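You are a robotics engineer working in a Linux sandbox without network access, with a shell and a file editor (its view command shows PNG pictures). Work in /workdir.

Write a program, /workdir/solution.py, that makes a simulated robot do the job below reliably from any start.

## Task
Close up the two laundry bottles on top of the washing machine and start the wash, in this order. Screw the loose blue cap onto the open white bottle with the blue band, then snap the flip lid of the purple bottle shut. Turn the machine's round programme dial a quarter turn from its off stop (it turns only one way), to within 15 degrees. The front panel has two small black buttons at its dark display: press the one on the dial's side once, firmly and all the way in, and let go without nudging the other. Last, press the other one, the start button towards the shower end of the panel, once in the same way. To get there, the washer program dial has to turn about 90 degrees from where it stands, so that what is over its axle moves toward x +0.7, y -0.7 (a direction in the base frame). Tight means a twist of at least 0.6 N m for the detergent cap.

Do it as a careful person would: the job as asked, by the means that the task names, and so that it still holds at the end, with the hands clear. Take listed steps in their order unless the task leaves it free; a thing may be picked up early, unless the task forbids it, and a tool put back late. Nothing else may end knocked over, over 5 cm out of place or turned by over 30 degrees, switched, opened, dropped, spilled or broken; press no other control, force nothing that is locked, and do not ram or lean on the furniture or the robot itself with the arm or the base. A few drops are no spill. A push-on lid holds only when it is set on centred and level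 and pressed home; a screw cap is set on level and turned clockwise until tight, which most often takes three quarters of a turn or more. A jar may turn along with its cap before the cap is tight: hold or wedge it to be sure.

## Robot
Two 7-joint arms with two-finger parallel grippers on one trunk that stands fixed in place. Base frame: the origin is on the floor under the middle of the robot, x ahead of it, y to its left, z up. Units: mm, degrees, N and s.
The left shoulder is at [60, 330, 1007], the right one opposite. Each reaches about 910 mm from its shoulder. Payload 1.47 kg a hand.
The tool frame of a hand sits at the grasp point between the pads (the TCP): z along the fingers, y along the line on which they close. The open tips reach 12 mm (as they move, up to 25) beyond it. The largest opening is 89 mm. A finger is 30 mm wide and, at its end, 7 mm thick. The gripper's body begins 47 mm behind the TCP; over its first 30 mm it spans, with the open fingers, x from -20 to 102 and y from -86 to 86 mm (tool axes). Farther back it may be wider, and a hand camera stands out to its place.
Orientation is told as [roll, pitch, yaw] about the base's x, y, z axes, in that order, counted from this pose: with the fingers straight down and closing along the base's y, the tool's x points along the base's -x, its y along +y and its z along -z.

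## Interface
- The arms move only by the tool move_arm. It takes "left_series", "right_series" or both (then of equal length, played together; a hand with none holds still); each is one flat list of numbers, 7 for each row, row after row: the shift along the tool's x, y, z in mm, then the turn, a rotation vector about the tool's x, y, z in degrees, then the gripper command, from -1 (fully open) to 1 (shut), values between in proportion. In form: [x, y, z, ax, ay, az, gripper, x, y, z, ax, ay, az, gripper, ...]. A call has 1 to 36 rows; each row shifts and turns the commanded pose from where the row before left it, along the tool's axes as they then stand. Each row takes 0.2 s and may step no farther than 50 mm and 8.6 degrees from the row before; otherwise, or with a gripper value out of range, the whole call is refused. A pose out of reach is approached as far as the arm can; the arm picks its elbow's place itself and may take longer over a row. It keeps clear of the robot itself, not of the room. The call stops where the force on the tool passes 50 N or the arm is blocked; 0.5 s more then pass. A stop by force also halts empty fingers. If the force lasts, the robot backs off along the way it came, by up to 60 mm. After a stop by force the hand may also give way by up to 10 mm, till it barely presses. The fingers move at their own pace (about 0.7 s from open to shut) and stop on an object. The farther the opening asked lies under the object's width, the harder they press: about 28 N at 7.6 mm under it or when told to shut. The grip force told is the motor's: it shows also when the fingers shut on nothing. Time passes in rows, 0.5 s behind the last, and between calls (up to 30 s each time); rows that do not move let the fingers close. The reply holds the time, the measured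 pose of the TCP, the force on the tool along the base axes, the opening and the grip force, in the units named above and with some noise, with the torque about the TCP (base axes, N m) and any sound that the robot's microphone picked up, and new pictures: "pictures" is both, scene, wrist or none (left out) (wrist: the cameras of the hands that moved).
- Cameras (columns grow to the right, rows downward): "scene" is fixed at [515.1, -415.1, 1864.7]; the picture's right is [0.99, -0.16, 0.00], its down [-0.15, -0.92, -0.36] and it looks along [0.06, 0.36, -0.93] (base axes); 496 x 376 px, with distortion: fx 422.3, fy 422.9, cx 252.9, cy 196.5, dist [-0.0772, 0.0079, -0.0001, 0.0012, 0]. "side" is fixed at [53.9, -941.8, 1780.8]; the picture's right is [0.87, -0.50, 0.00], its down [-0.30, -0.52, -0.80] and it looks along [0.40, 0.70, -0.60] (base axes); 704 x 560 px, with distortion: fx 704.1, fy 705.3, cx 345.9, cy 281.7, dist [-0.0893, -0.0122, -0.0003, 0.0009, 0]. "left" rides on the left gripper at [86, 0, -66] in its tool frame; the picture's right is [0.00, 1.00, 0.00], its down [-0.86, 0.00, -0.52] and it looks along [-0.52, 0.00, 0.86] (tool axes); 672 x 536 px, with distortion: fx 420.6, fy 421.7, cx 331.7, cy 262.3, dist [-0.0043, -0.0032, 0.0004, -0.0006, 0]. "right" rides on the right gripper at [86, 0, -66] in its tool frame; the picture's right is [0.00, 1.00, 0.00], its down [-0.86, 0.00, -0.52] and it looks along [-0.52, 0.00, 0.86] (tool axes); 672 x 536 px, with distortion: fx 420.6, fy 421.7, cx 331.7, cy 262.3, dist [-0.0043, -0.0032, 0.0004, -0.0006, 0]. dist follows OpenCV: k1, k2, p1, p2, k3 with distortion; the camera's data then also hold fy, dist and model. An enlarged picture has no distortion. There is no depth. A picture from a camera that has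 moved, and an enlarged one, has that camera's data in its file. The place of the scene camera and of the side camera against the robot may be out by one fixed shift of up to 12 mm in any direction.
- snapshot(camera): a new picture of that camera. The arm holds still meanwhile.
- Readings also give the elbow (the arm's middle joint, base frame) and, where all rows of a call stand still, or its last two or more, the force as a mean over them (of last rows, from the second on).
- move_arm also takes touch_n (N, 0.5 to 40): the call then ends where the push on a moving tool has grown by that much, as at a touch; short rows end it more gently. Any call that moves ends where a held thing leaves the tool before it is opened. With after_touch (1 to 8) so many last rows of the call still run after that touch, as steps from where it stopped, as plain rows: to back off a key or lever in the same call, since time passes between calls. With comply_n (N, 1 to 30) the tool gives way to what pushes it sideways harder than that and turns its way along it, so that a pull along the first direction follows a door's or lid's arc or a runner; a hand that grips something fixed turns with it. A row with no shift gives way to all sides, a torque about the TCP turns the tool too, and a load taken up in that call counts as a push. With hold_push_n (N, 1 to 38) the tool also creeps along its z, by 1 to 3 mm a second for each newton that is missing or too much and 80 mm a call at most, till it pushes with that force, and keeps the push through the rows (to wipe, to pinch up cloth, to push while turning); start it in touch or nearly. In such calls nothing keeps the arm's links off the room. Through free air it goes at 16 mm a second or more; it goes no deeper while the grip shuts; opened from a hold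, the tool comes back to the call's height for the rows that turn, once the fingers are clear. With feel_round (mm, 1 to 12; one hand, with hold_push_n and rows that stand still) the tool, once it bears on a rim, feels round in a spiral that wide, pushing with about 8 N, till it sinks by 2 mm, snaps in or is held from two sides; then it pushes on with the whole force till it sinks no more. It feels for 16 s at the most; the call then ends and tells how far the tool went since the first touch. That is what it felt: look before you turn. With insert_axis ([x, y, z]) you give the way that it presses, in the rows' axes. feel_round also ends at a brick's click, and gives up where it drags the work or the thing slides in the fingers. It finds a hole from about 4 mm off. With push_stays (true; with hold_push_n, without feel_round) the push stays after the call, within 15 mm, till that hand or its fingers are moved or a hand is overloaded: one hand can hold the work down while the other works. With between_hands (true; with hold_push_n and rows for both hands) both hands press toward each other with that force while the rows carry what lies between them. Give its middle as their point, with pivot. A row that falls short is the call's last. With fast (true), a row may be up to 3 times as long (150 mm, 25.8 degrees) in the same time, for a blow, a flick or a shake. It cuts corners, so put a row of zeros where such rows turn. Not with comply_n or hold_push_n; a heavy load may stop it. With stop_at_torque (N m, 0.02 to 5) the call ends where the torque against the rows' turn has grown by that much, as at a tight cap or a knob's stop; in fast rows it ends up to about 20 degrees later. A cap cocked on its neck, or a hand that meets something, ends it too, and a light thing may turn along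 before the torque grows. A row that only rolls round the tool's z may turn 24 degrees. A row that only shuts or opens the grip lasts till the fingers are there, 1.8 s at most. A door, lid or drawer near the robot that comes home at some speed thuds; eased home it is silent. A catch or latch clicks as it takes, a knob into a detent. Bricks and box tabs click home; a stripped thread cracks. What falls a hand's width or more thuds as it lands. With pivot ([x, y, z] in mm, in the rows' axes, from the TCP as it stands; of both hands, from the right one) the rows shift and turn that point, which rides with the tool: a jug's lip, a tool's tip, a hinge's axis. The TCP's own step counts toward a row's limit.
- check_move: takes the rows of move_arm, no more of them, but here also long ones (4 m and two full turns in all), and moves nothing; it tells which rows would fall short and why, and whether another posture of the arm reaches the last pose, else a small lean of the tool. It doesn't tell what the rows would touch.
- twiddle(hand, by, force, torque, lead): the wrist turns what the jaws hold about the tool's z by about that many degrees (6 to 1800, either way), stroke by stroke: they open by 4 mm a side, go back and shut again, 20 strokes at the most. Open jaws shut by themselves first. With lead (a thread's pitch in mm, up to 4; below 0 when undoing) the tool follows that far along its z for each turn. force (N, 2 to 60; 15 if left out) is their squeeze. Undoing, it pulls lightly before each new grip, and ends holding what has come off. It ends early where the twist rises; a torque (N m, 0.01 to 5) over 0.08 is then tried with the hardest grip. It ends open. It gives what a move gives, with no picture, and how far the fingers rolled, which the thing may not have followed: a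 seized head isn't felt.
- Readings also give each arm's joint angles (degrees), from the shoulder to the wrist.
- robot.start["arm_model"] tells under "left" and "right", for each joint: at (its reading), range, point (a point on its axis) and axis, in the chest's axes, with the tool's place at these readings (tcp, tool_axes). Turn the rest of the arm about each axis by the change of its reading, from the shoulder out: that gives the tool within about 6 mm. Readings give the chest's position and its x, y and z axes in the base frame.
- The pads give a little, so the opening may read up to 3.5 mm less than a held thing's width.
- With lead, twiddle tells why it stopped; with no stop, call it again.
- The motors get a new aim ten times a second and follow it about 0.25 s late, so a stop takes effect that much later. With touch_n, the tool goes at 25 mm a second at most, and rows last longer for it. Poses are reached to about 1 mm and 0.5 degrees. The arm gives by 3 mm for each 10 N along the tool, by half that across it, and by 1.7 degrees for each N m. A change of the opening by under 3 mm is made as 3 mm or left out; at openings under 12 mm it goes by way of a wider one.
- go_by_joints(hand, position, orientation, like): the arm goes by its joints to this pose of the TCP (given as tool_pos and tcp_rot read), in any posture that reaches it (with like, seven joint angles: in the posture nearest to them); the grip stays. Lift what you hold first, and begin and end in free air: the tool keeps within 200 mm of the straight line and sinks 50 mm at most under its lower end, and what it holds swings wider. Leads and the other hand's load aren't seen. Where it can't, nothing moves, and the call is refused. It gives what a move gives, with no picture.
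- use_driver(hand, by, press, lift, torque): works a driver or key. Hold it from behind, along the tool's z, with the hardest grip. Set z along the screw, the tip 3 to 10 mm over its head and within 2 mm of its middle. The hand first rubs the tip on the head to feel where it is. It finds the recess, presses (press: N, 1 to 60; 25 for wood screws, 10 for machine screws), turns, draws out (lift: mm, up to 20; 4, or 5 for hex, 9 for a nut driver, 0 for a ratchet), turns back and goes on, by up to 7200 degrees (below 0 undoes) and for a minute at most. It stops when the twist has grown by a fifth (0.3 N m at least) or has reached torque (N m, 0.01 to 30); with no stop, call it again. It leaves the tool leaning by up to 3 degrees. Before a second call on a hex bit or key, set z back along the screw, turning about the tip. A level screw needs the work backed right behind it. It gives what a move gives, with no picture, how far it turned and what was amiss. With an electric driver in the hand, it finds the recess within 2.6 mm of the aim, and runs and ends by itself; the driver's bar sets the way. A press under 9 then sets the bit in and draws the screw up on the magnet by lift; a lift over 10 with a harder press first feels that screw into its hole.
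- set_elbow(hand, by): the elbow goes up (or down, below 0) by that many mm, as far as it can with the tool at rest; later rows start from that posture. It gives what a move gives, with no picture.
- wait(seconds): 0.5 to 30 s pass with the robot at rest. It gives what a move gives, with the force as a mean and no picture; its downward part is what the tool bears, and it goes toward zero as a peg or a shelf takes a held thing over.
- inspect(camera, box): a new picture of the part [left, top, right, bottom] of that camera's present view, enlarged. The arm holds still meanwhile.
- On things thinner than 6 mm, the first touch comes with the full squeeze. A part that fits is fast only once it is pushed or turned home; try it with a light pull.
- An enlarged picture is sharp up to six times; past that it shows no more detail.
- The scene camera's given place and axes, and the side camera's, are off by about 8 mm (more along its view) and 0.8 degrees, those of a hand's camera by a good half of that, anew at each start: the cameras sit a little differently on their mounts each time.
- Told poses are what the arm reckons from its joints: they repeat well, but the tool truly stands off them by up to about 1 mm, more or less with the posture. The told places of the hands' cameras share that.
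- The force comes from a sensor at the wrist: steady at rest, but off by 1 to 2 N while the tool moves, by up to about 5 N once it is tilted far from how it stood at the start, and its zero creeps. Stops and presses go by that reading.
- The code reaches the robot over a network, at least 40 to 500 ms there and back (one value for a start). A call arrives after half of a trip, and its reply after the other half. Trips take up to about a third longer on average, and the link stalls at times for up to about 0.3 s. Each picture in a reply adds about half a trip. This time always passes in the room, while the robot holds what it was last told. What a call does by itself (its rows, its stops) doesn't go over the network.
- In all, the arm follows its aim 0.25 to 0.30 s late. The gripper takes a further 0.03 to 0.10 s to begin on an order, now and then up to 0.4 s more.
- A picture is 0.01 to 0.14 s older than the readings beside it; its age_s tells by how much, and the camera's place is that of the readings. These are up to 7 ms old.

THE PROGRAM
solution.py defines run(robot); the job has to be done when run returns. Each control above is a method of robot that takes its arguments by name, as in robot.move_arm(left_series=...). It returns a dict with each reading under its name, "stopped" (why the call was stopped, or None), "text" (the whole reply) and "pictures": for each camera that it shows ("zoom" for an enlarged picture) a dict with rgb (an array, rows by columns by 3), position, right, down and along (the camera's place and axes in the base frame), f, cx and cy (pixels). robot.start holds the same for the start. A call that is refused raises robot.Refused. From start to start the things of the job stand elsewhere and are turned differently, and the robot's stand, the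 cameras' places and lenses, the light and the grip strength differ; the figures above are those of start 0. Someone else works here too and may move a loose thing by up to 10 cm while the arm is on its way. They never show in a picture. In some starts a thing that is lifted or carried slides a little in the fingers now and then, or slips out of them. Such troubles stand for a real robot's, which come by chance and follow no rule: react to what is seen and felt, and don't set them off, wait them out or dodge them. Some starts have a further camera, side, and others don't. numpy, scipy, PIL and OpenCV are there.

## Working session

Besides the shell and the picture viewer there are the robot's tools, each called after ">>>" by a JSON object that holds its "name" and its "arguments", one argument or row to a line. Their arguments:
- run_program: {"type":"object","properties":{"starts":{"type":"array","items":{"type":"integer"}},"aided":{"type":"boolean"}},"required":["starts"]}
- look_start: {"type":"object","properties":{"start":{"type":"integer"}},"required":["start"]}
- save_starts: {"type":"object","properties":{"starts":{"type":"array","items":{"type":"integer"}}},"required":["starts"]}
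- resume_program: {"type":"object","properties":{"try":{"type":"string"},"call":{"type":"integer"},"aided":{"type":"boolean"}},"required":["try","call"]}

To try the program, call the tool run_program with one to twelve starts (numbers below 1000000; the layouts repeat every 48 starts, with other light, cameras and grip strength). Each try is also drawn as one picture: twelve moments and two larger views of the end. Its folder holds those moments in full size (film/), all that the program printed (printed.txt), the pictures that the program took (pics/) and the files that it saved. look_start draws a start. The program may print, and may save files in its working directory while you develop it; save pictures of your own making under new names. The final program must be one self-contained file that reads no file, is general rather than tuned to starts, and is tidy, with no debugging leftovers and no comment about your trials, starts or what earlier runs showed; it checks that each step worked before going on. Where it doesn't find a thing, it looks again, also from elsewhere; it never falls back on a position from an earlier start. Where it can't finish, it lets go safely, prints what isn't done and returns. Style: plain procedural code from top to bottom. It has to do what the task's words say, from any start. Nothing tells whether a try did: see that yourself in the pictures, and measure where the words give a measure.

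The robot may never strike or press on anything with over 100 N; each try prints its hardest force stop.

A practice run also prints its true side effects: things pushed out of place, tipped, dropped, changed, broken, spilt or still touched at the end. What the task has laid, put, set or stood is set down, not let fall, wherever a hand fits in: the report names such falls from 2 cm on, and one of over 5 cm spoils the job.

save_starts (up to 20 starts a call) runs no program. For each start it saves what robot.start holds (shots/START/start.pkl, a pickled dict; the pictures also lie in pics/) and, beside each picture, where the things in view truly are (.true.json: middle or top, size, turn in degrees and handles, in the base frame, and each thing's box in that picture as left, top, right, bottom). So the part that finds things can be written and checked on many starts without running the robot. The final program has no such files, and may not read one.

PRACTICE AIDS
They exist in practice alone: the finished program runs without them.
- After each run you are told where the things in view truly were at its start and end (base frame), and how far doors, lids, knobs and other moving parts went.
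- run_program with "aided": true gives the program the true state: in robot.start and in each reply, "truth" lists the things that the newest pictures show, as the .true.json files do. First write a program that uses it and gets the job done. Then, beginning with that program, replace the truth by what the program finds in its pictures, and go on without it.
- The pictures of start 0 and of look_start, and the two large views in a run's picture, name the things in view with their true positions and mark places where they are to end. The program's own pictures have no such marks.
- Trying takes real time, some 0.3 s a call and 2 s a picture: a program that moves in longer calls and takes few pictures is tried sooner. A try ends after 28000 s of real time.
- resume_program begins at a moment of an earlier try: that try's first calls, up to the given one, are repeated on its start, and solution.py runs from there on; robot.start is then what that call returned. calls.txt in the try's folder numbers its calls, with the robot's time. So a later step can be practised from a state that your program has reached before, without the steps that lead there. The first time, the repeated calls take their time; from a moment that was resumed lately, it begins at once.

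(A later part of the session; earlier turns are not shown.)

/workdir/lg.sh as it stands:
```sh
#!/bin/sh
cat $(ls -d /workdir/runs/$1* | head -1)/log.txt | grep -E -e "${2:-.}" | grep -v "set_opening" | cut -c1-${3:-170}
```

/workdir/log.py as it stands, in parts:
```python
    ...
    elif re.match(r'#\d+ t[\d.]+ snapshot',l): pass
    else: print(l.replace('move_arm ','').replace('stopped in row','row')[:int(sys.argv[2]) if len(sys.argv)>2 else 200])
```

>>> {"name": "run_program", "arguments": {
  "starts": [3035,0,1,2,21,6,45,9],
  "aided": true
}}

```text
start 3035: the program ran to its end; ended at 132 s after 65 calls; force stops 0; side effects: none; picture: runs/023_start3035/film.png
truly, at the start (base frame, mm): detergent bottle middle [516.0, 102.0, 945.0], turned -30.0 degrees; wool wash flip lid middle [808.0, -97.0, 1098.0], turned to 120.0 degrees (shut 0.0, open 150.0); washer program dial middle [589.0, -184.0, 783.0], turned to 0.0 degrees (shut 0.0, open 310.0); washer temperature button middle [696.0, -269.0, 758.0], slid to -0.0 (shut 0.0, open 3.0); washer start button middle [776.0, -349.0, 758.0], slid to -0.0 (shut 0.0, open 3.0); toilet roll middle [821.0, 211.0, 1172.0], turned -72.0 degrees; detergent cap middle [636.0, -71.0, 861.0], turned -135.0 degrees; toilet roll middle [827.0, 205.0, 1027.0], turned -41.0 degrees
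truly, at the end (base frame, mm): detergent bottle middle [515.0, 101.0, 945.0], turned -30.0 degrees; wool wash flip lid middle [808.0, -97.0, 1098.0], turned to 120.0 degrees (shut 0.0, open 150.0); washer program dial middle [589.0, -184.0, 783.0], turned to 0.0 degrees (shut 0.0, open 310.0); washer temperature button middle [696.0, -269.0, 758.0], slid to -0.0 (shut 0.0, open 3.0); washer start button middle [776.0, -349.0, 758.0], slid to -0.0 (shut 0.0, open 3.0); detergent cap middle [515.0, 101.0, 1036.0], turned -35.0 degrees; toilet roll middle [821.0, 211.0, 1172.0], turned -72.0 degrees; toilet roll middle [827.0, 205.0, 1027.0], turned -41.0 degrees; toilet roll middle [738.0, 298.0, 929.0], turned -135.0 degrees; detergent drawer middle [514.0, 40.0, 764.0], slid to 0.0 (shut 0.0, open 170.0); toilet roll middle [831.0, 211.0, 929.0], turned -88.0 degrees; wool wash middle [785.0, -120.0, 966.0], turned -45.0 degrees; toilet roll middle [925.0, 117.0, 1172.0], turned -25.0 degrees; toilet roll middle [914.0, 128.0, 1027.0], turned 53.0 degrees; toilet roll middle [909.0, 126.0, 929.0], turned 6.0 degrees
truly, parts that move: wool wash flip lid turns from 0 (shut) to 150 (open) degrees: 120 at the start, 120 to 120 on the way, 120 at the end; washer program dial turns from 0 (shut) to 310 (open) degrees: 0 at the start, 0 to 0 on the way, 0 at the end; washer temperature button slides from 0 (shut) to 3 (open) mm: -0 at the start, -0 to -0 on the way, -0 at the end; washer start button slides from 0 (shut) to 3 (open) mm: -0 at the start, -0 to -0 on the way, -0 at the end; detergent drawer slides from 0 (shut) to 170 (open) mm: 0 at the start, 0 to 0 on the way, 0 at the end; left tall cabinet door turns from 0 (shut) to 105 (open) degrees: 0 at the start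, 0 to 0 on the way, 0 at the end; washer door turns from 0 (shut) to 125 (open) degrees: 0 at the start, 0 to 0 on the way, 0 at the end
Trouble: the cap has slipped out of the fingers
All done (set on)

start 0: the program ran to its end; ended at 216 s after 114 calls; force stops 0; side effects: none; picture: runs/023_start0/film.png
truly, at the start (base frame, mm): detergent bottle middle [537.0, 81.0, 945.0], turned -37.0 degrees; wool wash flip lid middle [843.0, -62.0, 1098.0], turned to 120.0 degrees (shut 0.0, open 150.0); washer program dial middle [625.0, -149.0, 783.0], turned to 0.0 degrees (shut 0.0, open 310.0); washer temperature button middle [731.0, -233.0, 758.0], slid to -0.0 (shut 0.0, open 3.0); washer start button middle [811.0, -313.0, 758.0], slid to -0.0 (shut 0.0, open 3.0); detergent cap middle [672.0, -35.0, 861.0], turned -135.0 degrees; toilet roll middle [856.0, 247.0, 1172.0], turned -72.0 degrees
truly, at the end (base frame, mm): detergent bottle middle [538.0, 83.0, 945.0], turned -37.0 degrees; wool wash flip lid middle [843.0, -62.0, 1098.0], turned to 120.0 degrees (shut 0.0, open 150.0); washer program dial middle [625.0, -149.0, 783.0], turned to 0.0 degrees (shut 0.0, open 310.0); washer temperature button middle [731.0, -233.0, 758.0], slid to -0.0 (shut 0.0, open 3.0); washer start button middle [811.0, -313.0, 758.0], slid to -0.0 (shut 0.0, open 3.0); detergent cap middle [538.0, 83.0, 1036.0], turned -5.0 degrees; detergent drawer middle [550.0, 75.0, 764.0], slid to 0.0 (shut 0.0, open 170.0); wool wash middle [820.0, -85.0, 966.0], turned -45.0 degrees; toilet roll middle [856.0, 247.0, 1172.0], turned -72.0 degrees; toilet roll middle [863.0, 241.0, 1027.0], turned -41.0 degrees; toilet roll middle [774.0, 334.0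, 929.0], turned -135.0 degrees; toilet roll middle [866.0, 247.0, 929.0], turned -88.0 degrees; toilet roll middle [960.0, 153.0, 1172.0], turned -25.0 degrees
truly, parts that move: wool wash flip lid turns from 0 (shut) to 150 (open) degrees: 120 at the start, 120 to 120 on the way, 120 at the end; washer program dial turns from 0 (shut) to 310 (open) degrees: 0 at the start, 0 to 0 on the way, 0 at the end; washer temperature button slides from 0 (shut) to 3 (open) mm: -0 at the start, -0 to -0 on the way, -0 at the end; washer start button slides from 0 (shut) to 3 (open) mm: -0 at the start, -0 to -0 on the way, -0 at the end; detergent drawer slides from 0 (shut) to 170 (open) mm: 0 at the start, 0 to 0 on the way, 0 at the end; left tall cabinet door turns from 0 (shut) to 105 (open) degrees: 0 at the start, 0 to 0 on the way, 0 at the end; washer door turns from 0 (shut) to 125 (open) degrees: 0 at the start, 0 to 0 on the way, 0 at the end
Trouble: DEV drop
All done (set on)

start 1: the program ran to its end; ended at 154 s after 70 calls; force stops 0; side effects: none; picture: runs/023_start1/film.png
truly, at the start (base frame, mm): detergent bottle middle [617.0, 168.0, 945.0], turned -83.0 degrees; wool wash flip lid middle [772.0, -62.0, 1098.0], turned to 120.0 degrees (shut 0.0, open 150.0); washer program dial middle [554.0, -149.0, 783.0], turned to 0.0 degrees (shut 0.0, open 310.0); washer temperature button middle [660.0, -233.0, 758.0], slid to -0.0 (shut 0.0, open 3.0); washer start button middle [740.0, -313.0, 758.0], slid to -0.0 (shut 0.0, open 3.0); toilet roll middle [786.0, 247.0, 1172.0], turned -72.0 degrees; detergent cap middle [601.0, -35.0, 861.0], turned -135.0 degrees
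truly, at the end (base frame, mm): detergent bottle middle [525.0, 150.0, 945.0], turned -83.0 degrees; wool wash flip lid middle [772.0, -62.0, 1098.0], turned to 120.0 degrees (shut 0.0, open 150.0); washer program dial middle [554.0, -149.0, 783.0], turned to 0.0 degrees (shut 0.0, open 310.0); washer temperature button middle [660.0, -233.0, 758.0], slid to -0.0 (shut 0.0, open 3.0); washer start button middle [740.0, -313.0, 758.0], slid to -0.0 (shut 0.0, open 3.0); detergent cap middle [525.0, 150.0, 1036.0], turned -94.0 degrees; toilet roll middle [786.0, 247.0, 1172.0], turned -72.0 degrees; toilet roll middle [792.0, 241.0, 1027.0], turned -41.0 degrees; toilet roll middle [703.0, 334.0, 929.0], turned -135.0 degrees; wool wash middle [750.0, -85.0, 966.0], turned -45.0 degrees; toilet roll middle [795.0, 247.0, 929.0], turned -88.0 degrees; toilet roll middle [889.0, 153.0, 1172.0], turned -25.0 degrees; detergent drawer middle [479.0, 75.0, 764.0], slid to 0.0 (shut 0.0, open 170.0); toilet roll middle [879.0, 163.0, 1027.0], turned 53.0 degrees; toilet roll middle [874.0, 161.0, 929.0], turned 6.0 degrees
truly, parts that move: wool wash flip lid turns from 0 (shut) to 150 (open) degrees: 120 at the start, 120 to 120 on the way, 120 at the end; washer program dial turns from 0 (shut) to 310 (open) degrees: 0 at the start, 0 to 0 on the way, 0 at the end; washer temperature button slides from 0 (shut) to 3 (open) mm: -0 at the start, -0 to -0 on the way, -0 at the end; washer start button slides from 0 (shut) to 3 (open) mm: -0 at the start, -0 to -0 on the way, -0 at the end; detergent drawer slides from 0 (shut) to 170 (open) mm: 0 at the start, 0 to 0 on the way, 0 at the end; left tall cabinet door turns from 0 (shut) to 105 (open) degrees: 0 at the start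, 0 to 0 on the way, 0 at the end
Trouble: DEV drop
All done (set on)

start 2: the program ran to its end; ended at 129 s after 67 calls; force stops 0; side effects: none; picture: runs/023_start2/film.png
truly, at the start (base frame, mm): detergent bottle middle [559.0, 207.0, 945.0], turned -170.0 degrees; wool wash flip lid middle [808.0, -27.0, 1098.0], turned to 120.0 degrees (shut 0.0, open 150.0); washer program dial middle [589.0, -113.0, 783.0], turned to 0.0 degrees (shut 0.0, open 310.0); washer temperature button middle [696.0, -198.0, 758.0], slid to -0.0 (shut 0.0, open 3.0); washer start button middle [776.0, -278.0, 758.0], slid to -0.0 (shut 0.0, open 3.0)
truly, at the end (base frame, mm): detergent bottle middle [557.0, 206.0, 945.0], turned -170.0 degrees; wool wash flip lid middle [808.0, -27.0, 1098.0], turned to 120.0 degrees (shut 0.0, open 150.0); washer program dial middle [589.0, -113.0, 783.0], turned to 0.0 degrees (shut 0.0, open 310.0); washer temperature button middle [696.0, -198.0, 758.0], slid to -0.0 (shut 0.0, open 3.0); washer start button middle [776.0, -278.0, 758.0], slid to -0.0 (shut 0.0, open 3.0); detergent cap middle [557.0, 206.0, 1036.0], turned -178.0 degrees; toilet roll middle [821.0, 282.0, 1172.0], turned -72.0 degrees; toilet roll middle [827.0, 276.0, 1027.0], turned -41.0 degrees; toilet roll middle [738.0, 369.0, 929.0], turned -135.0 degrees; toilet roll middle [831.0, 282.0, 929.0], turned -88.0 degrees; toilet roll middle [925.0, 188.0, 1172.0], turned -25.0 degrees; toilet roll middle [914.0, 199.0, 1027.0], turned 53.0 degrees; wool wash middle [785.0, -49.0, 966.0], turned -45.0 degrees; detergent drawer middle [514.0, 111.0, 764.0], slid to 0.0 (shut 0.0, open 170.0); toilet roll middle [909.0, 197.0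, 929.0], turned 6.0 degrees
truly, parts that move: wool wash flip lid turns from 0 (shut) to 150 (open) degrees: 120 at the start, 120 to 120 on the way, 120 at the end; washer program dial turns from 0 (shut) to 310 (open) degrees: 0 at the start, 0 to 0 on the way, 0 at the end; washer temperature button slides from 0 (shut) to 3 (open) mm: -0 at the start, -0 to -0 on the way, -0 at the end; washer start button slides from 0 (shut) to 3 (open) mm: -0 at the start, -0 to -0 on the way, -0 at the end; detergent drawer slides from 0 (shut) to 170 (open) mm: 0 at the start, 0 to 0 on the way, 0 at the end; washer door turns from 0 (shut) to 125 (open) degrees: 0 at the start, 0 to 0 on the way, 0 at the end
Trouble: the cap has slipped out of the fingers
Trouble: the cap has slipped out of the fingers
Trouble: the arms find no clear way there
All done (set on)

start 21: the program ran to its end; ended at 178 s after 113 calls; force stops 0; side effects: detergent/cap tipped; detergent/cap is still touched; picture: runs/023_start21/film.png
truly, at the start (base frame, mm): detergent bottle middle [298.0, 409.0, 945.0], turned -150.0 degrees; wool wash flip lid middle [590.0, 552.0, 1098.0], turned to 120.0 degrees (shut 0.0, open 150.0); washer program dial middle [497.0, 336.0, 783.0], turned to 0.0 degrees (shut 0.0, open 310.0); washer temperature button middle [632.0, 352.0, 758.0], slid to -0.0 (shut 0.0, open 3.0); washer start button middle [745.0, 352.0, 758.0], slid to -0.0 (shut 0.0, open 3.0)
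truly, at the end (base frame, mm): detergent bottle middle [298.0, 409.0, 945.0], turned -150.0 degrees; wool wash flip lid middle [590.0, 552.0, 1098.0], turned to 120.0 degrees (shut 0.0, open 150.0); washer program dial middle [497.0, 336.0, 783.0], turned to 0.0 degrees (shut 0.0, open 310.0); washer temperature button middle [632.0, 352.0, 758.0], slid to -0.0 (shut 0.0, open 3.0); washer start button middle [745.0, 352.0, 758.0], slid to -0.0 (shut 0.0, open 3.0); detergent cap middle [466.0, 155.0, 1225.0], turned -28.0 degrees; toilet roll middle [381.0, 780.0, 1172.0], turned -27.0 degrees; toilet roll middle [390.0, 780.0, 1027.0], turned 4.0 degrees
truly, parts that move: wool wash flip lid turns from 0 (shut) to 150 (open) degrees: 120 at the start, 120 to 120 on the way, 120 at the end; washer program dial turns from 0 (shut) to 310 (open) degrees: 0 at the start, 0 to 0 on the way, 0 at the end; washer temperature button slides from 0 (shut) to 3 (open) mm: -0 at the start, -0 to -0 on the way, -0 at the end; washer start button slides from 0 (shut) to 3 (open) mm: -0 at the start, -0 to -0 on the way, -0 at the end; detergent drawer slides from 0 (shut) to 170 (open) mm: 0 at the start, 0 to 0 on the way, 0 at the end; left tall cabinet door turns from 0 (shut) to 105 (open) degrees: 0 at the start, 0 to 0 on the way, 0 at the end; right tall cabinet door turns from 0 (shut) to 86 (open) degrees: 0 at the start, 0 to 0 on the way, 0 at the end
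Trouble: the arms find no clear way there
Trouble in letting go: the arms find no clear way there
Trouble: not found: cap
Trouble in letting go: the arms find no clear way there
Trouble: not found: cap
Trouble in letting go: the arms find no clear way there
Trouble: not found: cap
Trouble in letting go: the arms find no clear way there
Trouble: not found: cap
Trouble in letting go: the arms find no clear way there
Trouble: not found: cap
Trouble in letting go: the arms find no clear way there
Not done: set the cap on; screw the cap tight; shut the flip lid; put the white bottle back; turn the dial; press the temperature button; press the start button

start 6: the program ran to its end; ended at 214 s after 105 calls; force stops 0; side effects: none; picture: runs/023_start6/film.png
truly, at the start (base frame, mm): detergent bottle middle [637.0, 176.0, 945.0], turned 130.0 degrees; wool wash flip lid middle [808.0, -27.0, 1098.0], turned to 120.0 degrees (shut 0.0, open 150.0); washer program dial middle [589.0, -113.0, 783.0], turned to 0.0 degrees (shut 0.0, open 310.0); washer temperature button middle [696.0, -198.0, 758.0], slid to -0.0 (shut 0.0, open 3.0); washer start button middle [776.0, -278.0, 758.0], slid to -0.0 (shut 0.0, open 3.0)
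truly, at the end (base frame, mm): detergent bottle middle [531.0, 158.0, 945.0], turned 131.0 degrees; wool wash flip lid middle [808.0, -27.0, 1098.0], turned to 120.0 degrees (shut 0.0, open 150.0); washer program dial middle [589.0, -113.0, 783.0], turned to 0.0 degrees (shut 0.0, open 310.0); washer temperature button middle [696.0, -198.0, 758.0], slid to -0.0 (shut 0.0, open 3.0); washer start button middle [776.0, -278.0, 758.0], slid to -0.0 (shut 0.0, open 3.0); detergent cap middle [531.0, 158.0, 1036.0], turned -170.0 degrees; toilet roll middle [821.0, 282.0, 1172.0], turned -72.0 degrees; toilet roll middle [827.0, 276.0, 1027.0], turned -41.0 degrees; toilet roll middle [738.0, 369.0, 929.0], turned -135.0 degrees; detergent drawer middle [514.0, 111.0, 764.0], slid to 0.0 (shut 0.0, open 170.0); wool wash middle [785.0, -49.0, 966.0], turned -45.0 degrees; toilet roll middle [831.0, 282.0, 929.0], turned -88.0 degrees; toilet roll middle [925.0, 188.0, 1172.0], turned -25.0 degrees; toilet roll middle [914.0, 199.0, 1027.0], turned 53.0 degrees; toilet roll middle [909.0, 197.0, 929.0], turned 6.0 degrees
truly, parts that move: wool wash flip lid turns from 0 (shut) to 150 (open) degrees: 120 at the start, 120 to 120 on the way, 120 at the end; washer program dial turns from 0 (shut) to 310 (open) degrees: 0 at the start, 0 to 0 on the way, 0 at the end; washer temperature button slides from 0 (shut) to 3 (open) mm: -0 at the start, -0 to -0 on the way, -0 at the end; washer start button slides from 0 (shut) to 3 (open) mm: -0 at the start, -0 to -0 on the way, -0 at the end; detergent drawer slides from 0 (shut) to 170 (open) mm: 0 at the start, 0 to 0 on the way, 0 at the end; left tall cabinet door turns from 0 (shut) to 105 (open) degrees: 0 at the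 start, 0 to 0 on the way, 0 at the end; washer door turns from 0 (shut) to 125 (open) degrees: 0 at the start, 0 to 0 on the way, 0 at the end
Trouble: DEV drop
All done (set on)

start 45: the program ran to its end; ended at 365 s after 210 calls; force stops 0; side effects: detergent/cap tipped; detergent was pushed out of place; detergent/cap is still touched; picture: runs/023_start45/film.png
truly, at the start (base frame, mm): detergent bottle middle [608.0, 579.0, 945.0], turned -57.0 degrees; wool wash flip lid middle [640.0, 502.0, 1098.0], turned to 120.0 degrees (shut 0.0, open 150.0); washer program dial middle [547.0, 286.0, 783.0], turned to 0.0 degrees (shut 0.0, open 310.0); washer temperature button middle [682.0, 302.0, 758.0], slid to -0.0 (shut 0.0, open 3.0); washer start button middle [795.0, 302.0, 758.0], slid to -0.0 (shut 0.0, open 3.0); toilet roll middle [431.0, 730.0, 1172.0], turned -27.0 degrees; left tall cabinet door middle [392.0, 652.0, 1586.0], turned to 0.0 degrees (shut 0.0, open 105.0); toilet roll middle [440.0, 730.0, 1027.0], turned 4.0 degrees; wool wash middle [521.0, 792.0, 1406.0], turned -3.0 degrees; toilet roll middle [311.0, 733.0, 929.0], turned -90.0 degrees
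truly, at the end (base frame, mm): detergent bottle middle [309.0, 439.0, 945.0], turned -57.0 degrees; wool wash flip lid middle [640.0, 502.0, 1098.0], turned to 120.0 degrees (shut 0.0, open 150.0); washer program dial middle [547.0, 286.0, 783.0], turned to 0.0 degrees (shut 0.0, open 310.0); washer temperature button middle [682.0, 302.0, 758.0], slid to -0.0 (shut 0.0, open 3.0); washer start button middle [795.0, 302.0, 758.0], slid to -0.0 (shut 0.0, open 3.0); detergent cap middle [441.0, 161.0, 1268.0], turned -164.0 degrees; toilet roll middle [431.0, 730.0, 1172.0], turned -27.0 degrees; toilet roll middle [440.0, 730.0, 1027.0], turned 4.0 degrees
truly, parts that move: wool wash flip lid turns from 0 (shut) to 150 (open) degrees: 120 at the start, 120 to 120 on the way, 120 at the end; washer program dial turns from 0 (shut) to 310 (open) degrees: 0 at the start, 0 to 0 on the way, 0 at the end; washer temperature button slides from 0 (shut) to 3 (open) mm: -0 at the start, -0 to -0 on the way, -0 at the end; washer start button slides from 0 (shut) to 3 (open) mm: -0 at the start, -0 to -0 on the way, -0 at the end; left tall cabinet door turns from 0 (shut) to 105 (open) degrees: 0 at the start, 0 to 0 on the way, 0 at the end; right tall cabinet door turns from 0 (shut) to 86 (open) degrees: 0 at the start, 0 to 0 on the way, 0 at the end; detergent drawer slides from 0 (shut) to 170 (open) mm: 0 at the start, 0 to 0 on the way, 0 at the end
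Trouble: the arms find no clear way there
Trouble in letting go: the arms find no clear way there
Trouble: not found: cap
Trouble in letting go: the arms find no clear way there
Trouble: not found: cap
Trouble in letting go: the arms find no clear way there
Trouble: not found: cap
Trouble in letting go: the arms find no clear way there
Trouble: not found: cap
Trouble in letting go: the arms find no clear way there
Trouble: not found: cap
Trouble in letting go: the arms find no clear way there
Not done: set the cap on; screw the cap tight; shut the flip lid; put the white bottle back; turn the dial; press the temperature button; press the start button

start 9: the program ran to its end; ended at 176 s after 97 calls; force stops 0; side effects: none; picture: runs/023_start9/film.png
truly, at the start (base frame, mm): detergent bottle middle [604.0, 243.0, 945.0], turned 54.0 degrees; wool wash flip lid middle [808.0, -27.0, 1098.0], turned to 120.0 degrees (shut 0.0, open 150.0); washer program dial middle [589.0, -114.0, 783.0], turned to 0.0 degrees (shut 0.0, open 310.0); washer temperature button middle [696.0, -198.0, 758.0], slid to -0.0 (shut 0.0, open 3.0); washer start button middle [776.0, -278.0, 758.0], slid to -0.0 (shut 0.0, open 3.0)
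truly, at the end (base frame, mm): detergent bottle middle [605.0, 244.0, 945.0], turned 54.0 degrees; wool wash flip lid middle [808.0, -27.0, 1098.0], turned to 120.0 degrees (shut 0.0, open 150.0); washer program dial middle [589.0, -114.0, 783.0], turned to 0.0 degrees (shut 0.0, open 310.0); washer temperature button middle [696.0, -198.0, 758.0], slid to -0.0 (shut 0.0, open 3.0); washer start button middle [776.0, -278.0, 758.0], slid to -0.0 (shut 0.0, open 3.0); detergent cap middle [605.0, 244.0, 1036.0], turned -16.0 degrees; toilet roll middle [821.0, 282.0, 1172.0], turned -72.0 degrees; toilet roll middle [827.0, 276.0, 1027.0], turned -41.0 degrees; toilet roll middle [738.0, 369.0, 929.0], turned -135.0 degrees; toilet roll middle [831.0, 282.0, 929.0], turned -88.0 degrees; toilet roll middle [925.0, 188.0, 1172.0], turned -25.0 degrees; toilet roll middle [914.0, 199.0, 1027.0], turned 53.0 degrees; toilet roll middle [909.0, 196.0, 929.0], turned 6.0 degrees; wool wash middle [785.0, -49.0, 966.0], turned -45.0 degrees; detergent drawer middle [514.0, 111.0, 764.0], slid to 0.0 (shut 0.0, open 170.0); toilet roll middle [992.0, 112.0, 1027.0], turned 147.0 degrees
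truly, parts that move: wool wash flip lid turns from 0 (shut) to 150 (open) degrees: 120 at the start, 120 to 120 on the way, 120 at the end; washer program dial turns from 0 (shut) to 310 (open) degrees: 0 at the start, 0 to 0 on the way, 0 at the end; washer temperature button slides from 0 (shut) to 3 (open) mm: -0 at the start, -0 to -0 on the way, -0 at the end; washer start button slides from 0 (shut) to 3 (open) mm: -0 at the start, -0 to -0 on the way, -0 at the end; detergent drawer slides from 0 (shut) to 170 (open) mm: 0 at the start, 0 to 0 on the way, 0 at the end; washer door turns from 0 (shut) to 125 (open) degrees: 0 at the start, 0 to 0 on the way, 0 at the end; left tall cabinet door turns from 0 (shut) to 105 (open) degrees: 0 at the start, 0 to 0 on the way, 0 at the end
Trouble: DEV drop
Trouble: the cap lies otherwise than it seemed from afar
All done (set on)
```

```bash
cd /workdir && for s in 3035 2; do echo "=== $s"; ./lg.sh 023_start$s . 150 | grep -v -E "see#.*(purple|bottle)" | sed 's/stopped in row//' | head -90; done
```

```text
=== 3035
#1 t7 go_to/go_to  r p[ -39.4 -216.5 1332.1] F[-0.4 -0.1 -1.2] Tz-0.09 w88.8  
   go right True head10 dip29 gap96 res51 score43 calls1 cpu0.1
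   see#2 cap 1.00 [-46.2  97.5 850. ] yaw0.0 err[1.9 1.6]
washer err [ 1.1 -0.2  0. ] 0.24 {'left': np.float64(0.87), 'right': np.float64(0.9)}
#3 t14 go_to/go_to  l p[-70.5 117.7 987.2] F[-0.1 -0.2 -0.1] Tz0.00 w88.8  
   go left True head130 dip75 gap28 res52 score33 calls1 cpu0.1
   see#4 cap 0.88 [-47.6  97.3 850. ] yaw0.0 err[0.5 1.5]
#5 t16 pick_cap/approach  l p[-58.9 107.  924. ] F[-0.1 -0.1 -0.1] Tz0.00 w88.8  
   see#6 cap 1.00 [-47.9  97.1 850. ] yaw0.0 err[0.2 1.2]
#8 t21 hold_cap/take {'touch_n': 6} l p[-50.3  99.2 881. ] F[-0.1  0.  -0.2] Tz0.00 w64.0  
in hand 0.85 [ 0.5 -0.3 -1.7] tilt 0.0 rows [304.2 476.3]
#11 t25 pick_cap/pick_cap  l p[-50.6  99.  940.2] F[ 0.   0.  -0.2] Tz-0.01 w42.0  
   TRUE cap[-47.  97. 920.][-135.0, 0]
MODE side
#12 SLIP   9 (left hand): the held thing left the tool; the commanded pose is now the measured one
   TRUE cap[-78. 157. 861.][15.0, 180]
Trouble: the cap has slipped out of the fingers
#15 t32 go_to/go_to  r p[ -39.2 -217.1 1332.7] F[-0.7 -0.1 -1.1] Tz-0.13 w88.8  
   go right True head10 dip29 gap96 res58 score47 calls1 cpu0.0
#17 t38 go_to/go_to  l p[-185.8  -24.2 1253.9] F[ 0.1 -0.2 -0.2] Tz0.01 w88.8  
   go left True head55 dip33 gap100 res76 score43 calls1 cpu0.0
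   see#18 cap 1.00 [-76.7 160.7 850. ] yaw0.0 err[0.9 3.9]
#19 t42 go_to/go_to  l p[-92.6 133.9 986.9] F[ 0.2  0.4 -0.2] Tz0.00 w88.8  
   go left True head30 dip75 gap28 res61 score32 calls1 cpu0.1
   see#20 cap 0.88 [-77.8 157.7 850. ] yaw0.0 err[-0.2  0.9]
#21 t45 pick_cap/approach  l p[-85.3 144.4 924.1] F[ 0.1  0.2 -0.1] Tz0.00 w88.8  
   see#22 cap 1.00 [-77.7 157.5 850. ] yaw0.0 err[-0.2  0.8]
#24 t50 hold_cap/take {'touch_n': 6} l p[-79.5 155.1 880.8] F[ 0.1  0.1 -0.1] Tz0.00 w63.6  
hollow True
in hand 0.88 [ 0.9 -0.1 -1.7] tilt -0.2 rows [307.  479.5]
#27 t54 pick_cap/pick_cap  l p[-78.8 155.6 940.4] F[ 0.1  0.1 -0.2] Tz-0.01 w42.0  
   TRUE cap[-78. 158. 921.][15.0, 180]
#28 t57 go_to/go_to  r p[ -98.3 -416.7 1269.8] F[-0.1  0.6  0.1] Tz0.00 w88.8  
   go right True head0 dip90 gap91 res54 score44 calls1 cpu0.0
#29 t61 go_to/go_to  l p[-265.7   22.6 1291. ] F[-0.4 -0.4 -0.4] Tz0.06 w42.0  
   TRUE cap[-253.   10. 1283.][91.0, 105]
   go left True head135 dip30 gap109 res73 score42 calls1 cpu0.0
#30 t66 go_to/go_to  r p[-188.9 -101.3 1248.8] F[ 0.6 -0.9 -1.7] Tz-0.02 w88.8  
   go right True head-29 dip-14 gap19 res32 score34 calls1 cpu0.1
#31 t68 pick_cap/hand_over  r p[-218.9  -45.9 1266.8] F[ 0.5 -0.8 -1.6] Tz-0.03 w88.8  
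#33 t72 hold_cap/take {'touch_n': 6} r p[-239.7   -7.4 1277.6] F[ 0.3 -0.9 -1.8] Tz-0.04 w64.0  
#36 t77 hand_over/release  l p[-321.    78.8 1336.3] F[-0.2 -0.4 -0.4] Tz0.03 w64.0  
in hand 0.90 [-0.4  0.1 -3.1] tilt 0.2 rows [270.9 430.6]
#39 t83 go_to/go_to  r p[-124.2   68.6  953.5] F[-0.2  0.1 -0.5] Tz-0.02 w42.8  
   TRUE cap[-124.   71.  932.][-45.0, 0]
   go right True head-0 dip75 gap45 res67 score17 calls1 cpu0.1
#40 t88 set_cap_on/put_cap_down {'touch_n': 3} r p[-123.4   67.2  882.6] F[-0.1  0.  -0.1] Tz-0.01 w42.8  STOP  21 (right hand): the for
   TRUE cap[-124.   70.  861.][-45.0, 0]
#42 t91 put_cap_down/release  r p[-123.6   43.2  969.1] F[ 0.1  0.4 -0.8] Tz0.00 w64.0  
   go left False head10 dip90 gap25 res60 score38 calls0 cpu0.0
#44 t98 go_to/go_to  r p[ -54.5 -374.4 1269.8] F[-0.1  0.4 -0.1] Tz0.00 w88.8  
   go right True head45 dip90 gap95 res59 score43 calls1 cpu0.0
#45 t102 go_to/go_to  l p[-125.2   69.9  987.5] F[ 0.2  0.2 -0.1] Tz0.00 w88.8  
   go left True head10 dip90 gap25 res60 score38 calls1 cpu0.1
   see#46 cap 0.98 [-124.    70.4  850. ] yaw0.0 err[-0.1  0.4]
#47 t104 pick_cap/approach  l p[-124.2   70.6  922.8] F[ 0.1  0.1 -0.2] Tz0.00 w88.8  
   see#48 cap 0.98 [-124.    69.7  850. ] yaw0.0 err[-0.1 -0.3]
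#50 t110 hold_cap/take {'touch_n': 6} l p[-124.1   69.9  877.3] F[ 0.2  0.1 -0.2] Tz0.01 w64.0  
hollow False
in hand 0.80 [ 1.6  0.1 -2. ] tilt -3.2 rows [306.1 476.9]
#53 t114 pick_cap/pick_cap  l p[-123.7   69.6  937.8] F[ 0.1 -0.  -0.3] Tz0.00 w42.4  
   TRUE cap[-124.   70.  921.][-45.0, 1]
   go left True head-14 dip90 gap17 res54 score35 calls4 cpu0.1
   TRUE cap[-252.  133. 1162.][-35.0, 0]
#59 t120 set_cap_on/approach  l p[-255.   134.1 1157.1] F[ 0.3  0.1 -0.4] Tz0.01 w42.4  
   TRUE cap[-255.  134. 1141.][-35.0, 0]
in hand 0.65 [-0.6 -0.2  0.6] tilt 1.4 rows [306.5 477.1]
#61 t123 attempt/set_cap_on  l p[-254.6  133.9 1078.3] F[ 0.3  0.1 -0.2] Tz0.01 w42.4  
   TRUE cap[-255.  134. 1062.][-35.0, 0]
#62 t127 attempt/set_cap_on {'touch_n': 3} l p[-255.   134.2 1053. ] F[-0.1 -0.4  0.3] Tz0.01 w42.4  STOP  14 (left hand): the force on 
   TRUE cap[-255.  134. 1036.][-35.0, 0]
#64 t130 set_cap_on/release  l p[-255.1  134.2 1143.3] F[ 0.3  0.1 -0.3] Tz0.00 w64.4  
All done (set on)
=== 2
#1 t7 go_to/go_to  r p[ -39.4 -216.7 1332.4] F[-1.4  1.3 -0.2] Tz-0.21 w88.9  
   go right True head10 dip29 gap96 res57 score42 calls1 cpu0.1
   see#2 cap 1.00 [-43.4  99.1 850. ] yaw0.0
washer err [-7.5 -5.1  0. ] 0.62 {'left': np.float64(0.96), 'right': np.float64(0.99)}
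#3 t14 go_to/go_to  l p[-43.8  98.7 987.3] F[0.  0.1 0.5] Tz0.01 w88.9  
   go left True head-150 dip90 gap25 res37 score39 calls1 cpu0.1
   see#4 cap 1.00 [-38.2 101.4 850. ] yaw0.0 err[0.6 0.4]
#5 t17 pick_cap/approach  l p[-38.2 101.2 922.5] F[0.4 0.3 0.6] Tz-0.01 w88.9  
   see#6 cap 1.00 [-38.  101.5 850. ] yaw0.0 err[0.7 0.5]
#8 t22 hold_cap/take {'touch_n': 6} l p[-38.  101.4 877.5] F[0.2 0.2 0.1] Tz0.01 w63.8  
in hand 0.78 [ 1.4 -0.1 -2.3] tilt -1.7 rows [285.3 445.4]
#11 SLIP   7 (left hand): the held thing left the tool; the commanded pose is now the measured one
   TRUE cap[-40.  95. 861.][-139.0, 0]
Trouble: the cap has slipped out of the fingers
#14 t33 go_to/go_to  r p[ -39.7 -216.8 1332.6] F[-1.5  1.1 -0.1] Tz-0.20 w88.9  
   go right True head10 dip29 gap96 res56 score47 calls1 cpu0.0
   see#15 cap 1.00 [-45.4  93.7 850. ] yaw0.0 err[-5.2 -1.7]
#16 t36 go_to/go_to  l p[-45.8  93.5 987.7] F[ 0.   0.1 -0.1] Tz-0.01 w88.9  
   go left True head-150 dip90 gap25 res38 score42 calls1 cpu0.0
   see#17 cap 1.00 [-40.   95.4 850. ] yaw0.0 err[0.2 0. ]
#18 t39 pick_cap/approach  l p[-40.3  96.  922.3] F[ 0.1 -0.1 -0.3] Tz0.01 w88.9  
   see#19 cap 0.98 [-40.2  95.7 850. ] yaw0.0 err[0.  0.3]
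#21 t45 hold_cap/take {'touch_n': 6} l p[-40.1  94.8 877.4] F[-0.1 -0.1 -0.3] Tz0.00 w63.5  
hollow False
in hand 0.78 [ 2.4 -0.1 -3.3] tilt -3.4 rows [287.8 447.6]
#24 SLIP   7 (left hand): the held thing left the tool; the commanded pose is now the measured one
   TRUE cap[-30.  95. 861.][-138.0, 0]
Trouble: the cap has slipped out of the fingers
#27 t55 go_to/go_to  r p[ -39.7 -216.8 1332.6] F[-1.3  1.1 -0.3] Tz-0.18 w88.9  
   go right True head10 dip29 gap96 res56 score47 calls1 cpu0.0
   see#28 cap 1.00 [-35.  93. 850.] yaw0.0 err[-4.7 -2.3]
   go left True head150 dip75 gap28 res51 score35 calls3 cpu0.1
   see#32 cap 0.98 [-30.   95.4 850. ] yaw0.0 err[0.3 0.2]
#33 t64 pick_cap/approach  l p[-37.  108.4 924.9] F[ 0.3 -0.4 -0.4] Tz0.00 w88.9  
   see#34 cap 0.97 [-29.8  95.  850. ] yaw0.0 err[ 0.5 -0.3]
#36 t70 hold_cap/take {'touch_n': 6} l p[-31.5  97.8 880.9] F[ 0.4 -0.  -0.2] Tz-0.01 w63.8  
hollow False
in hand 0.90 [ 0.6 -0.  -2.3] tilt -0.8 rows [285.3 445.7]
#39 t74 pick_cap/pick_cap  l p[-31.2  97.8 940.5] F[ 0.4 -0.1 -0.4] Tz-0.03 w42.9  
   TRUE cap[-30.  95. 920.][-138.0, 0]
MODE side
Trouble: the arms find no clear way there
#41 t79 go_to/go_to  l p[-123.1   72.6  950.9] F[ 0.1 -0.2 -0.1] Tz-0.01 w42.9  
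   TRUE cap[-125.   69.  931.][162.0, 0]
   go left True head-150 dip75 gap43 res35 score21 calls1 cpu0.1
#42 t84 let_go/put_cap_down {'touch_n': 3} l p[-123.5   72.7  881.4] F[-0.1 -0.1  0.4] Tz-0.01 w42.9  STOP  20 (left hand): the force on
   TRUE cap[-125.   69.  861.][161.0, 0]
#44 t87 put_cap_down/release  l p[-111.8   92.2  968.8] F[-0.1 -0.5 -0.3] Tz-0.02 w63.5  
#47 t93 go_to/go_to  l p[-125.3   70.1  987.6] F[ 0.1  0.1 -0.3] Tz0.00 w88.9  
   go left True head-150 dip90 gap25 res43 score41 calls1 cpu0.0
   see#48 cap 1.00 [-124.6   70.   850. ] yaw0.0 err[0.7 0.6]
#49 t96 pick_cap/approach  l p[-123.9   70.4  922.6] F[-0.2  0.4 -0.2] Tz-0.01 w88.9  
   see#50 cap 0.97 [-124.5   70.2  850. ] yaw0.0 err[0.9 0.8]
#52 t102 hold_cap/take {'touch_n': 6} l p[-124.8   69.7  877.5] F[ 0.1 -0.3 -0.2] Tz0.00 w63.5  
hollow False
in hand 0.82 [ 1.6 -0.1 -2.8] tilt -2.7 rows [285.1 444.7]
#55 t106 pick_cap/pick_cap  l p[-124.8   70.4  937.6] F[-0.1 -0.1 -0.3] Tz-0.01 w42.9  
   TRUE cap[-125.   70.  921.][162.0, 1]
   go left True head-12 dip90 gap17 res39 score35 calls4 cpu0.1
   TRUE cap[-242.  192. 1161.][-178.0, 0]
#61 t116 set_cap_on/approach  l p[-239.   193.6 1158.7] F[ 0.1 -0.2  0. ] Tz0.00 w42.6  
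   TRUE cap[-239.  193. 1142.][-179.0, 0]
in hand 0.87 [-0.6  0.   0. ] tilt -0.2 rows [284.8 445.7]
#63 t120 attempt/set_cap_on  l p[-238.6  194.1 1076.9] F[ 0.2 -0.1 -0.1] Tz0.00 w42.6  
   TRUE cap[-239.  194. 1060.][-178.0, 0]
#64 t124 attempt/set_cap_on {'touch_n': 3} l p[-238.7  194.  1053. ] F[-0.3 -0.4  0.5] Tz-0.01 w42.6  STOP  14 (left hand): the force on
   TRUE cap[-239.  194. 1036.][-178.0, 0]
#66 t127 set_cap_on/release  l p[-238.4  193.8 1142.8] F[ 0.1 -0.  -0.1] Tz-0.01 w64.2  
All done (set on)
```

```bash
cd /workdir && for s in 21 45; do echo "=== $s"; ./lg.sh 023_start$s . 150 | grep -v -E "see#.*(purple|bottle)" | sed 's/stopped in row//' | sed -n '/MODE/,/not found/p' | head -40; done; for s in 0 1 6 9; do echo "=== $s"; ./lg.sh 023_start$s "MODE|see#.* cap|hollow|Trouble|rim|TRUE cap|in hand" 130 | sed -n '/MODE/,$p' | tr '\n' ';' | sed 's/  */ /g' | cut -c1-1500; echo; done
```

```text
=== 21
MODE flip
#12 t30 go_to/go_to  r p[-203.1 -752.9 1269.1] F[0.2 0.1 0.3] Tz0.00 w88.9  
   go right True head45 dip90 gap58 res59 score43 calls1 cpu0.1
#13 t36 go_to/go_to  l p[ -70.4 -326.  1287.9] F[-0.9 -1.2  0.1] Tz0.11 w42.5  
   TRUE cap[ -71. -342. 1284.][-137.0, 75]
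   go left True head-179 dip15 gap103 res46 score43 calls1 cpu0.1
   go right True head-10 dip-4 gap17 res58 score33 calls10 cpu0.1
#24 t50 pick_cap/hand_over  r p[ -62.  -408.2 1277.1] F[ 1.6 -1.3  0.8] Tz0.20 w88.9  
#26 t55 hold_cap/take {'touch_n': 6} r p[ -68.6 -363.7 1280.5] F[ 1.7 -1.5  0.7] Tz0.21 w64.0  
#29 t60 hand_over/release  l p[ -69.4 -238.5 1311.3] F[-1.  -1.3  0.7] Tz0.12 w63.6  
in hand 0.95 [-1.   0.4 -3.3] tilt -1.6 rows [288.5 444.7]
Trouble: the arms find no clear way there
Trouble in letting go: the arms find no clear way there
   go right False head10 dip21 gap104 res75 score43 calls0 cpu0.0
#33 t68 go_to/go_to  l p[-197.1   47.5 1269.4] F[0.2 0.2 0.2] Tz0.01 w88.9  
   go left True head-135 dip90 gap46 res47 score43 calls1 cpu0.0
   go right True head10 dip21 gap104 res75 score43 calls8 cpu0.1
   TRUE cap[ -34. -199. 1225.][-28.0, 126]
   go left True head55 dip33 gap101 res59 score42 calls8 cpu0.1
#52 t95 go_to/go_to  l p[ -78.9   36.  1230. ] F[ 0.6 -0.4  0.1] Tz0.07 w88.9  
   go left True head50 dip50 gap99 res60 score45 calls1 cpu0.0
   go left True head100 dip15 gap42 res28 score38 calls12 cpu0.1
Trouble: not found: cap
=== 45
MODE flip
#76 t147 go_to/go_to  r p[-245.6 -698.7 1269.7] F[ 0.1  0.2 -0.2] Tz0.00 w88.8  
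   go right True head45 dip90 gap96 res59 score47 calls1 cpu0.0
#77 t152 go_to/go_to  l p[-114.1 -273.  1206. ] F[ 0.2 -0.1 -0.2] Tz-0.05 w42.0  
   TRUE cap[-116. -289. 1201.][-111.0, 75]
   go left True head-179 dip15 gap102 res53 score44 calls1 cpu0.1
#78 t157 go_to/go_to  r p[-140.4 -417.7 1189.3] F[0.5 0.3 0.2] Tz0.04 w88.8  
   go right True head11 dip-4 gap18 res34 score33 calls1 cpu0.1
#79 t159 pick_cap/hand_over  r p[-125.5 -354.9 1194.6] F[0.6 0.1 0.2] Tz0.05 w88.8  
#81 t164 hold_cap/take {'touch_n': 6} r p[-116.9 -310.5 1198.7] F[ 0.6 -0.1  0.2] Tz0.06 w64.1  
#84 t170 hand_over/release  l p[-112.5 -186.6 1229.8] F[ 0.1 -0.2 -0.2] Tz-0.03 w64.1  
in hand 0.95 [ 0.4  0.7 -1.3] tilt -0.9 rows [289.5 450.8]
Trouble: the arms find no clear way there
Trouble in letting go: the arms find no clear way there
   go right False head25 dip21 gap100 res60 score44 calls0 cpu0.0
#88 t179 go_to/go_to  l p[-238.1  102.1 1271.1] F[-0.1  0.   0. ] Tz0.01 w88.8  
   go left True head-45 dip90 gap102 res54 score44 calls1 cpu0.0
#89 t184 go_to/go_to  r p[-144.5 -234.3 1281.4] F[ 0.5  0.1 -0.1] Tz0.04 w42.7  
   TRUE cap[-137. -216. 1272.][-169.0, 126]
   go right True head25 dip21 gap100 res60 score44 calls1 cpu0.1
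#91 t190 go_to/go_to  l p[-214.2  -44.2 1309.1] F[-0.1  0.2 -0.1] Tz-0.02 w88.8  
   go left True head55 dip33 gap68 res61 score43 calls1 cpu0.1
#93 t194 go_to/go_to  l p[ -79.1   36.9 1229.8] F[-0.1  0.2 -0.1] Tz-0.02 w88.8  
   go left True head50 dip50 gap99 res65 score45 calls1 cpu0.0
   go left True head100 dip23 gap35 res24 score38 calls15 cpu0.1
Trouble: not found: cap
=== 0
MODE flip; TRUE cap[-253. -31. 1284.][66.0, 76]; TRUE cap[-253. -31. 1283.][66.0, 75]; TRUE cap[-254. -31. 1282.][66.0, 76];in hand 0.85 [ 0.4 0.6 -6.1] tilt -0.2 rows [276.8 438.7]; TRUE cap[-91. 71. 926.][37.0, 180]; TRUE cap[-91. 71. 861.][37.0, 179]; TRUE cap[-91. 71. 861.][37.0, 180];Trouble: DEV drop; see#41 cap 1.00 [-89.3 66.6 850. ] yaw0.0 err[ 1.6 -4.4]; see#52 cap 0.95 [-91. 70.4 850. ] yaw0.0 err[-0.1 -0.6]; see#54 cap 1.00 [-91.1 70.6 850. ] yaw0.0 err[-0.3 -0.4];hollow True;in hand 0.95 [ 0.9 -0.2 -0.8] tilt -2.3 rows [298.1 470.9]; TRUE cap[-90. 72. 921.][37.0, 180]; TRUE cap[-253. -30. 1284.][163.0, 107];in hand 0.82 [ 1. 0.1 -6.7] tilt -2.7 rows [276.6 438.3]; TRUE cap[-91. 71. 926.][-14.0, 2]; TRUE cap[-90. 70. 862.][-14.0, 2]; TRUE cap[-90. 70. 861.][-14.0, 0]; see#95 cap 0.85 [-89.6 70.3 850. ] yaw0.0 err[0.5 0. ]; see#97 cap 1.00 [-89.8 70.3 850. ] yaw0.0 err[0.3 0. ];hollow False;in hand 0.80 [ 1. -0.1 -1.4] tilt -1.9 rows [299.7 472. ]; TRUE cap[-91. 71. 922.][-15.0, 0]; TRUE cap[-220. 56. 1162.][-5.0, 2]; TRUE cap[-222. 66. 1141.][-6.0, 2];in hand 0.77 [ 1.5 -0. 4.6] tilt 0.5 rows [310.1 489.1]; TRUE cap[-222. 90. 1061.][-6.0, 2];

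=== 1
MODE drop; TRUE cap[ -90. 138. 1035.][-134.0, 19]; TRUE cap[-90. 139. 985.][-134.0, 19]; TRUE cap[-55. 200. 861.][-139.0, 0];Trouble: DEV drop; see#42 cap 1.00 [-58.5 205.6 850. ] yaw0.0 err[-3.6 5.6]; see#50 cap 0.88 [-55.7 200.6 850. ] yaw0.0 err[-0.8 0.5]; see#52 cap 1.00 [-55.8 200.4 850. ] yaw0.0 err[-0.8 0.4];hollow False;in hand 0.78 [ 0.6 -0.7 -1.5] tilt 0.4 rows [280. 448.6]; TRUE cap[-56. 199. 921.][-139.0, 0]; TRUE cap[-220. 141. 1157.][-94.0, 0]; TRUE cap[-223. 147. 1138.][-94.0, 0];in hand 0.85 [ 0.5 0.5 -0.9] tilt -0.5 rows [281. 449.1]; TRUE cap[-228. 169. 1061.][-94.0, 1]; TRUE cap[-228. 169. 1036.][-94.0, 0];

=== 6
MODE drop; TRUE cap[-125. 175. 1129.][-45.0, 14]; TRUE cap[-124. 175. 1079.][-44.0, 14];Trouble: DEV drop; see#42 cap 1.00 [133. 48.4 850. ] yaw0.0 err[ 256.7 -126.2]; see#44 cap 1.00 [137.7 52.5 850. ] yaw0.0 err[ 261.4 -122.1]; see#46 cap 1.00 [137.7 52.4 850. ] yaw0.0 err[ 261.4 -122.2]; TRUE cap[138. 53. 861.][106.0, 180];hollow True;in hand 0.93 [-0.6 -0.4 -0.5] tilt 0.5 rows [331.6 500.7]; TRUE cap[136. 51. 921.][104.0, 178]; TRUE cap[-194. -32. 1204.][-110.0, 107];in hand 0.88 [ 1.7 -0.1 -3.6] tilt -1.5 rows [270.3 440.4]; TRUE cap[-125. 70. 929.][-173.0, 2]; TRUE cap[-123. 69. 862.][-173.0, 2]; TRUE cap[-123. 69. 861.][-173.0, 0]; see#86 cap 1.00 [-123.7 68.9 850. ] yaw0.0 err[-0.9 -0.3]; see#88 cap 0.98 [-123.6 68.5 850. ] yaw0.0 err[-0.7 -0.7];hollow False;in hand 0.72 [ 2.5 -0.2 -2.8] tilt -4.5 rows [308.8 482.7]; TRUE cap[-124. 69. 922.][-174.0, 0]; TRUE cap[-227. 146. 1165.][-170.0, 0]; TRUE cap[-227. 145. 1146.][-170.0, 1];in hand 0.82 [-0.3 -0.2 5.4] tilt 1.7 rows [319.8 499.8]; TRUE cap[-227. 144. 1060.][-170.0, 2];

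=== 9
MODE side; TRUE cap[-125. 140. 887.][74.0, 70]; TRUE cap[-163. 92. 861.][137.0, 180];Trouble: DEV drop; see#34 cap 0.85 lying [-163.3 87.5 850. ] yaw52.5 err[ 0.2 -5. ]; see#36 cap 1.00 [-163.5 92.8 850. ] yaw52.5 err[0. 0.4]; see#38 cap 0.98 [-163.2 92.3 850. ] yaw52.5 err[ 0.3 -0.2];Trouble: the cap lies otherwise than it seemed from afar; see#55 cap 1.00 [-163.5 93.3 850. ] yaw52.5 err[0. 0.9]; see#57 cap 0.97 [-163.6 93. 850. ] yaw52.5 err[-0.1 0.6];hollow True;in hand 0.80 [ 1.2 0.2 -1.1] tilt -2.3 rows [289.5 465.7]; TRUE cap[-163. 92. 922.][137.0, 180]; TRUE cap[-197. -42. 1283.][176.0, 105];in hand 0.85 [ 1.2 -0.1 -3.6] tilt -0.1 rows [295.5 459.8]; TRUE cap[-227. 70. 930.][-44.0, 0]; TRUE cap[-229. 75. 861.][-50.0, 0]; see#81 cap 1.00 [-230.5 76. 850. ] yaw0.0 err[-1.1 0.6]; see#83 cap 0.98 [-230.3 75.8 850. ] yaw0.0 err[-0.9 0.4];hollow False;in hand 0.78 [ 1.2 -0.2 -1.7] tilt -2.3 rows [286.5 461.9]; TRUE cap[-229. 75. 920.][-50.0, 0]; TRUE cap[-239. 247. 1162.][-16.0, 0]; TRUE cap[-236. 247. 1141.][-16.0, 0];in hand 0.70 [ 0.7 0.3 -0.1] tilt -2.3 rows [286.3 462.9]; TRUE cap[-236. 247. 1061.][-16.0, 0]; TRUE cap[-235. 248. 1036.][-16.0, 0];
```

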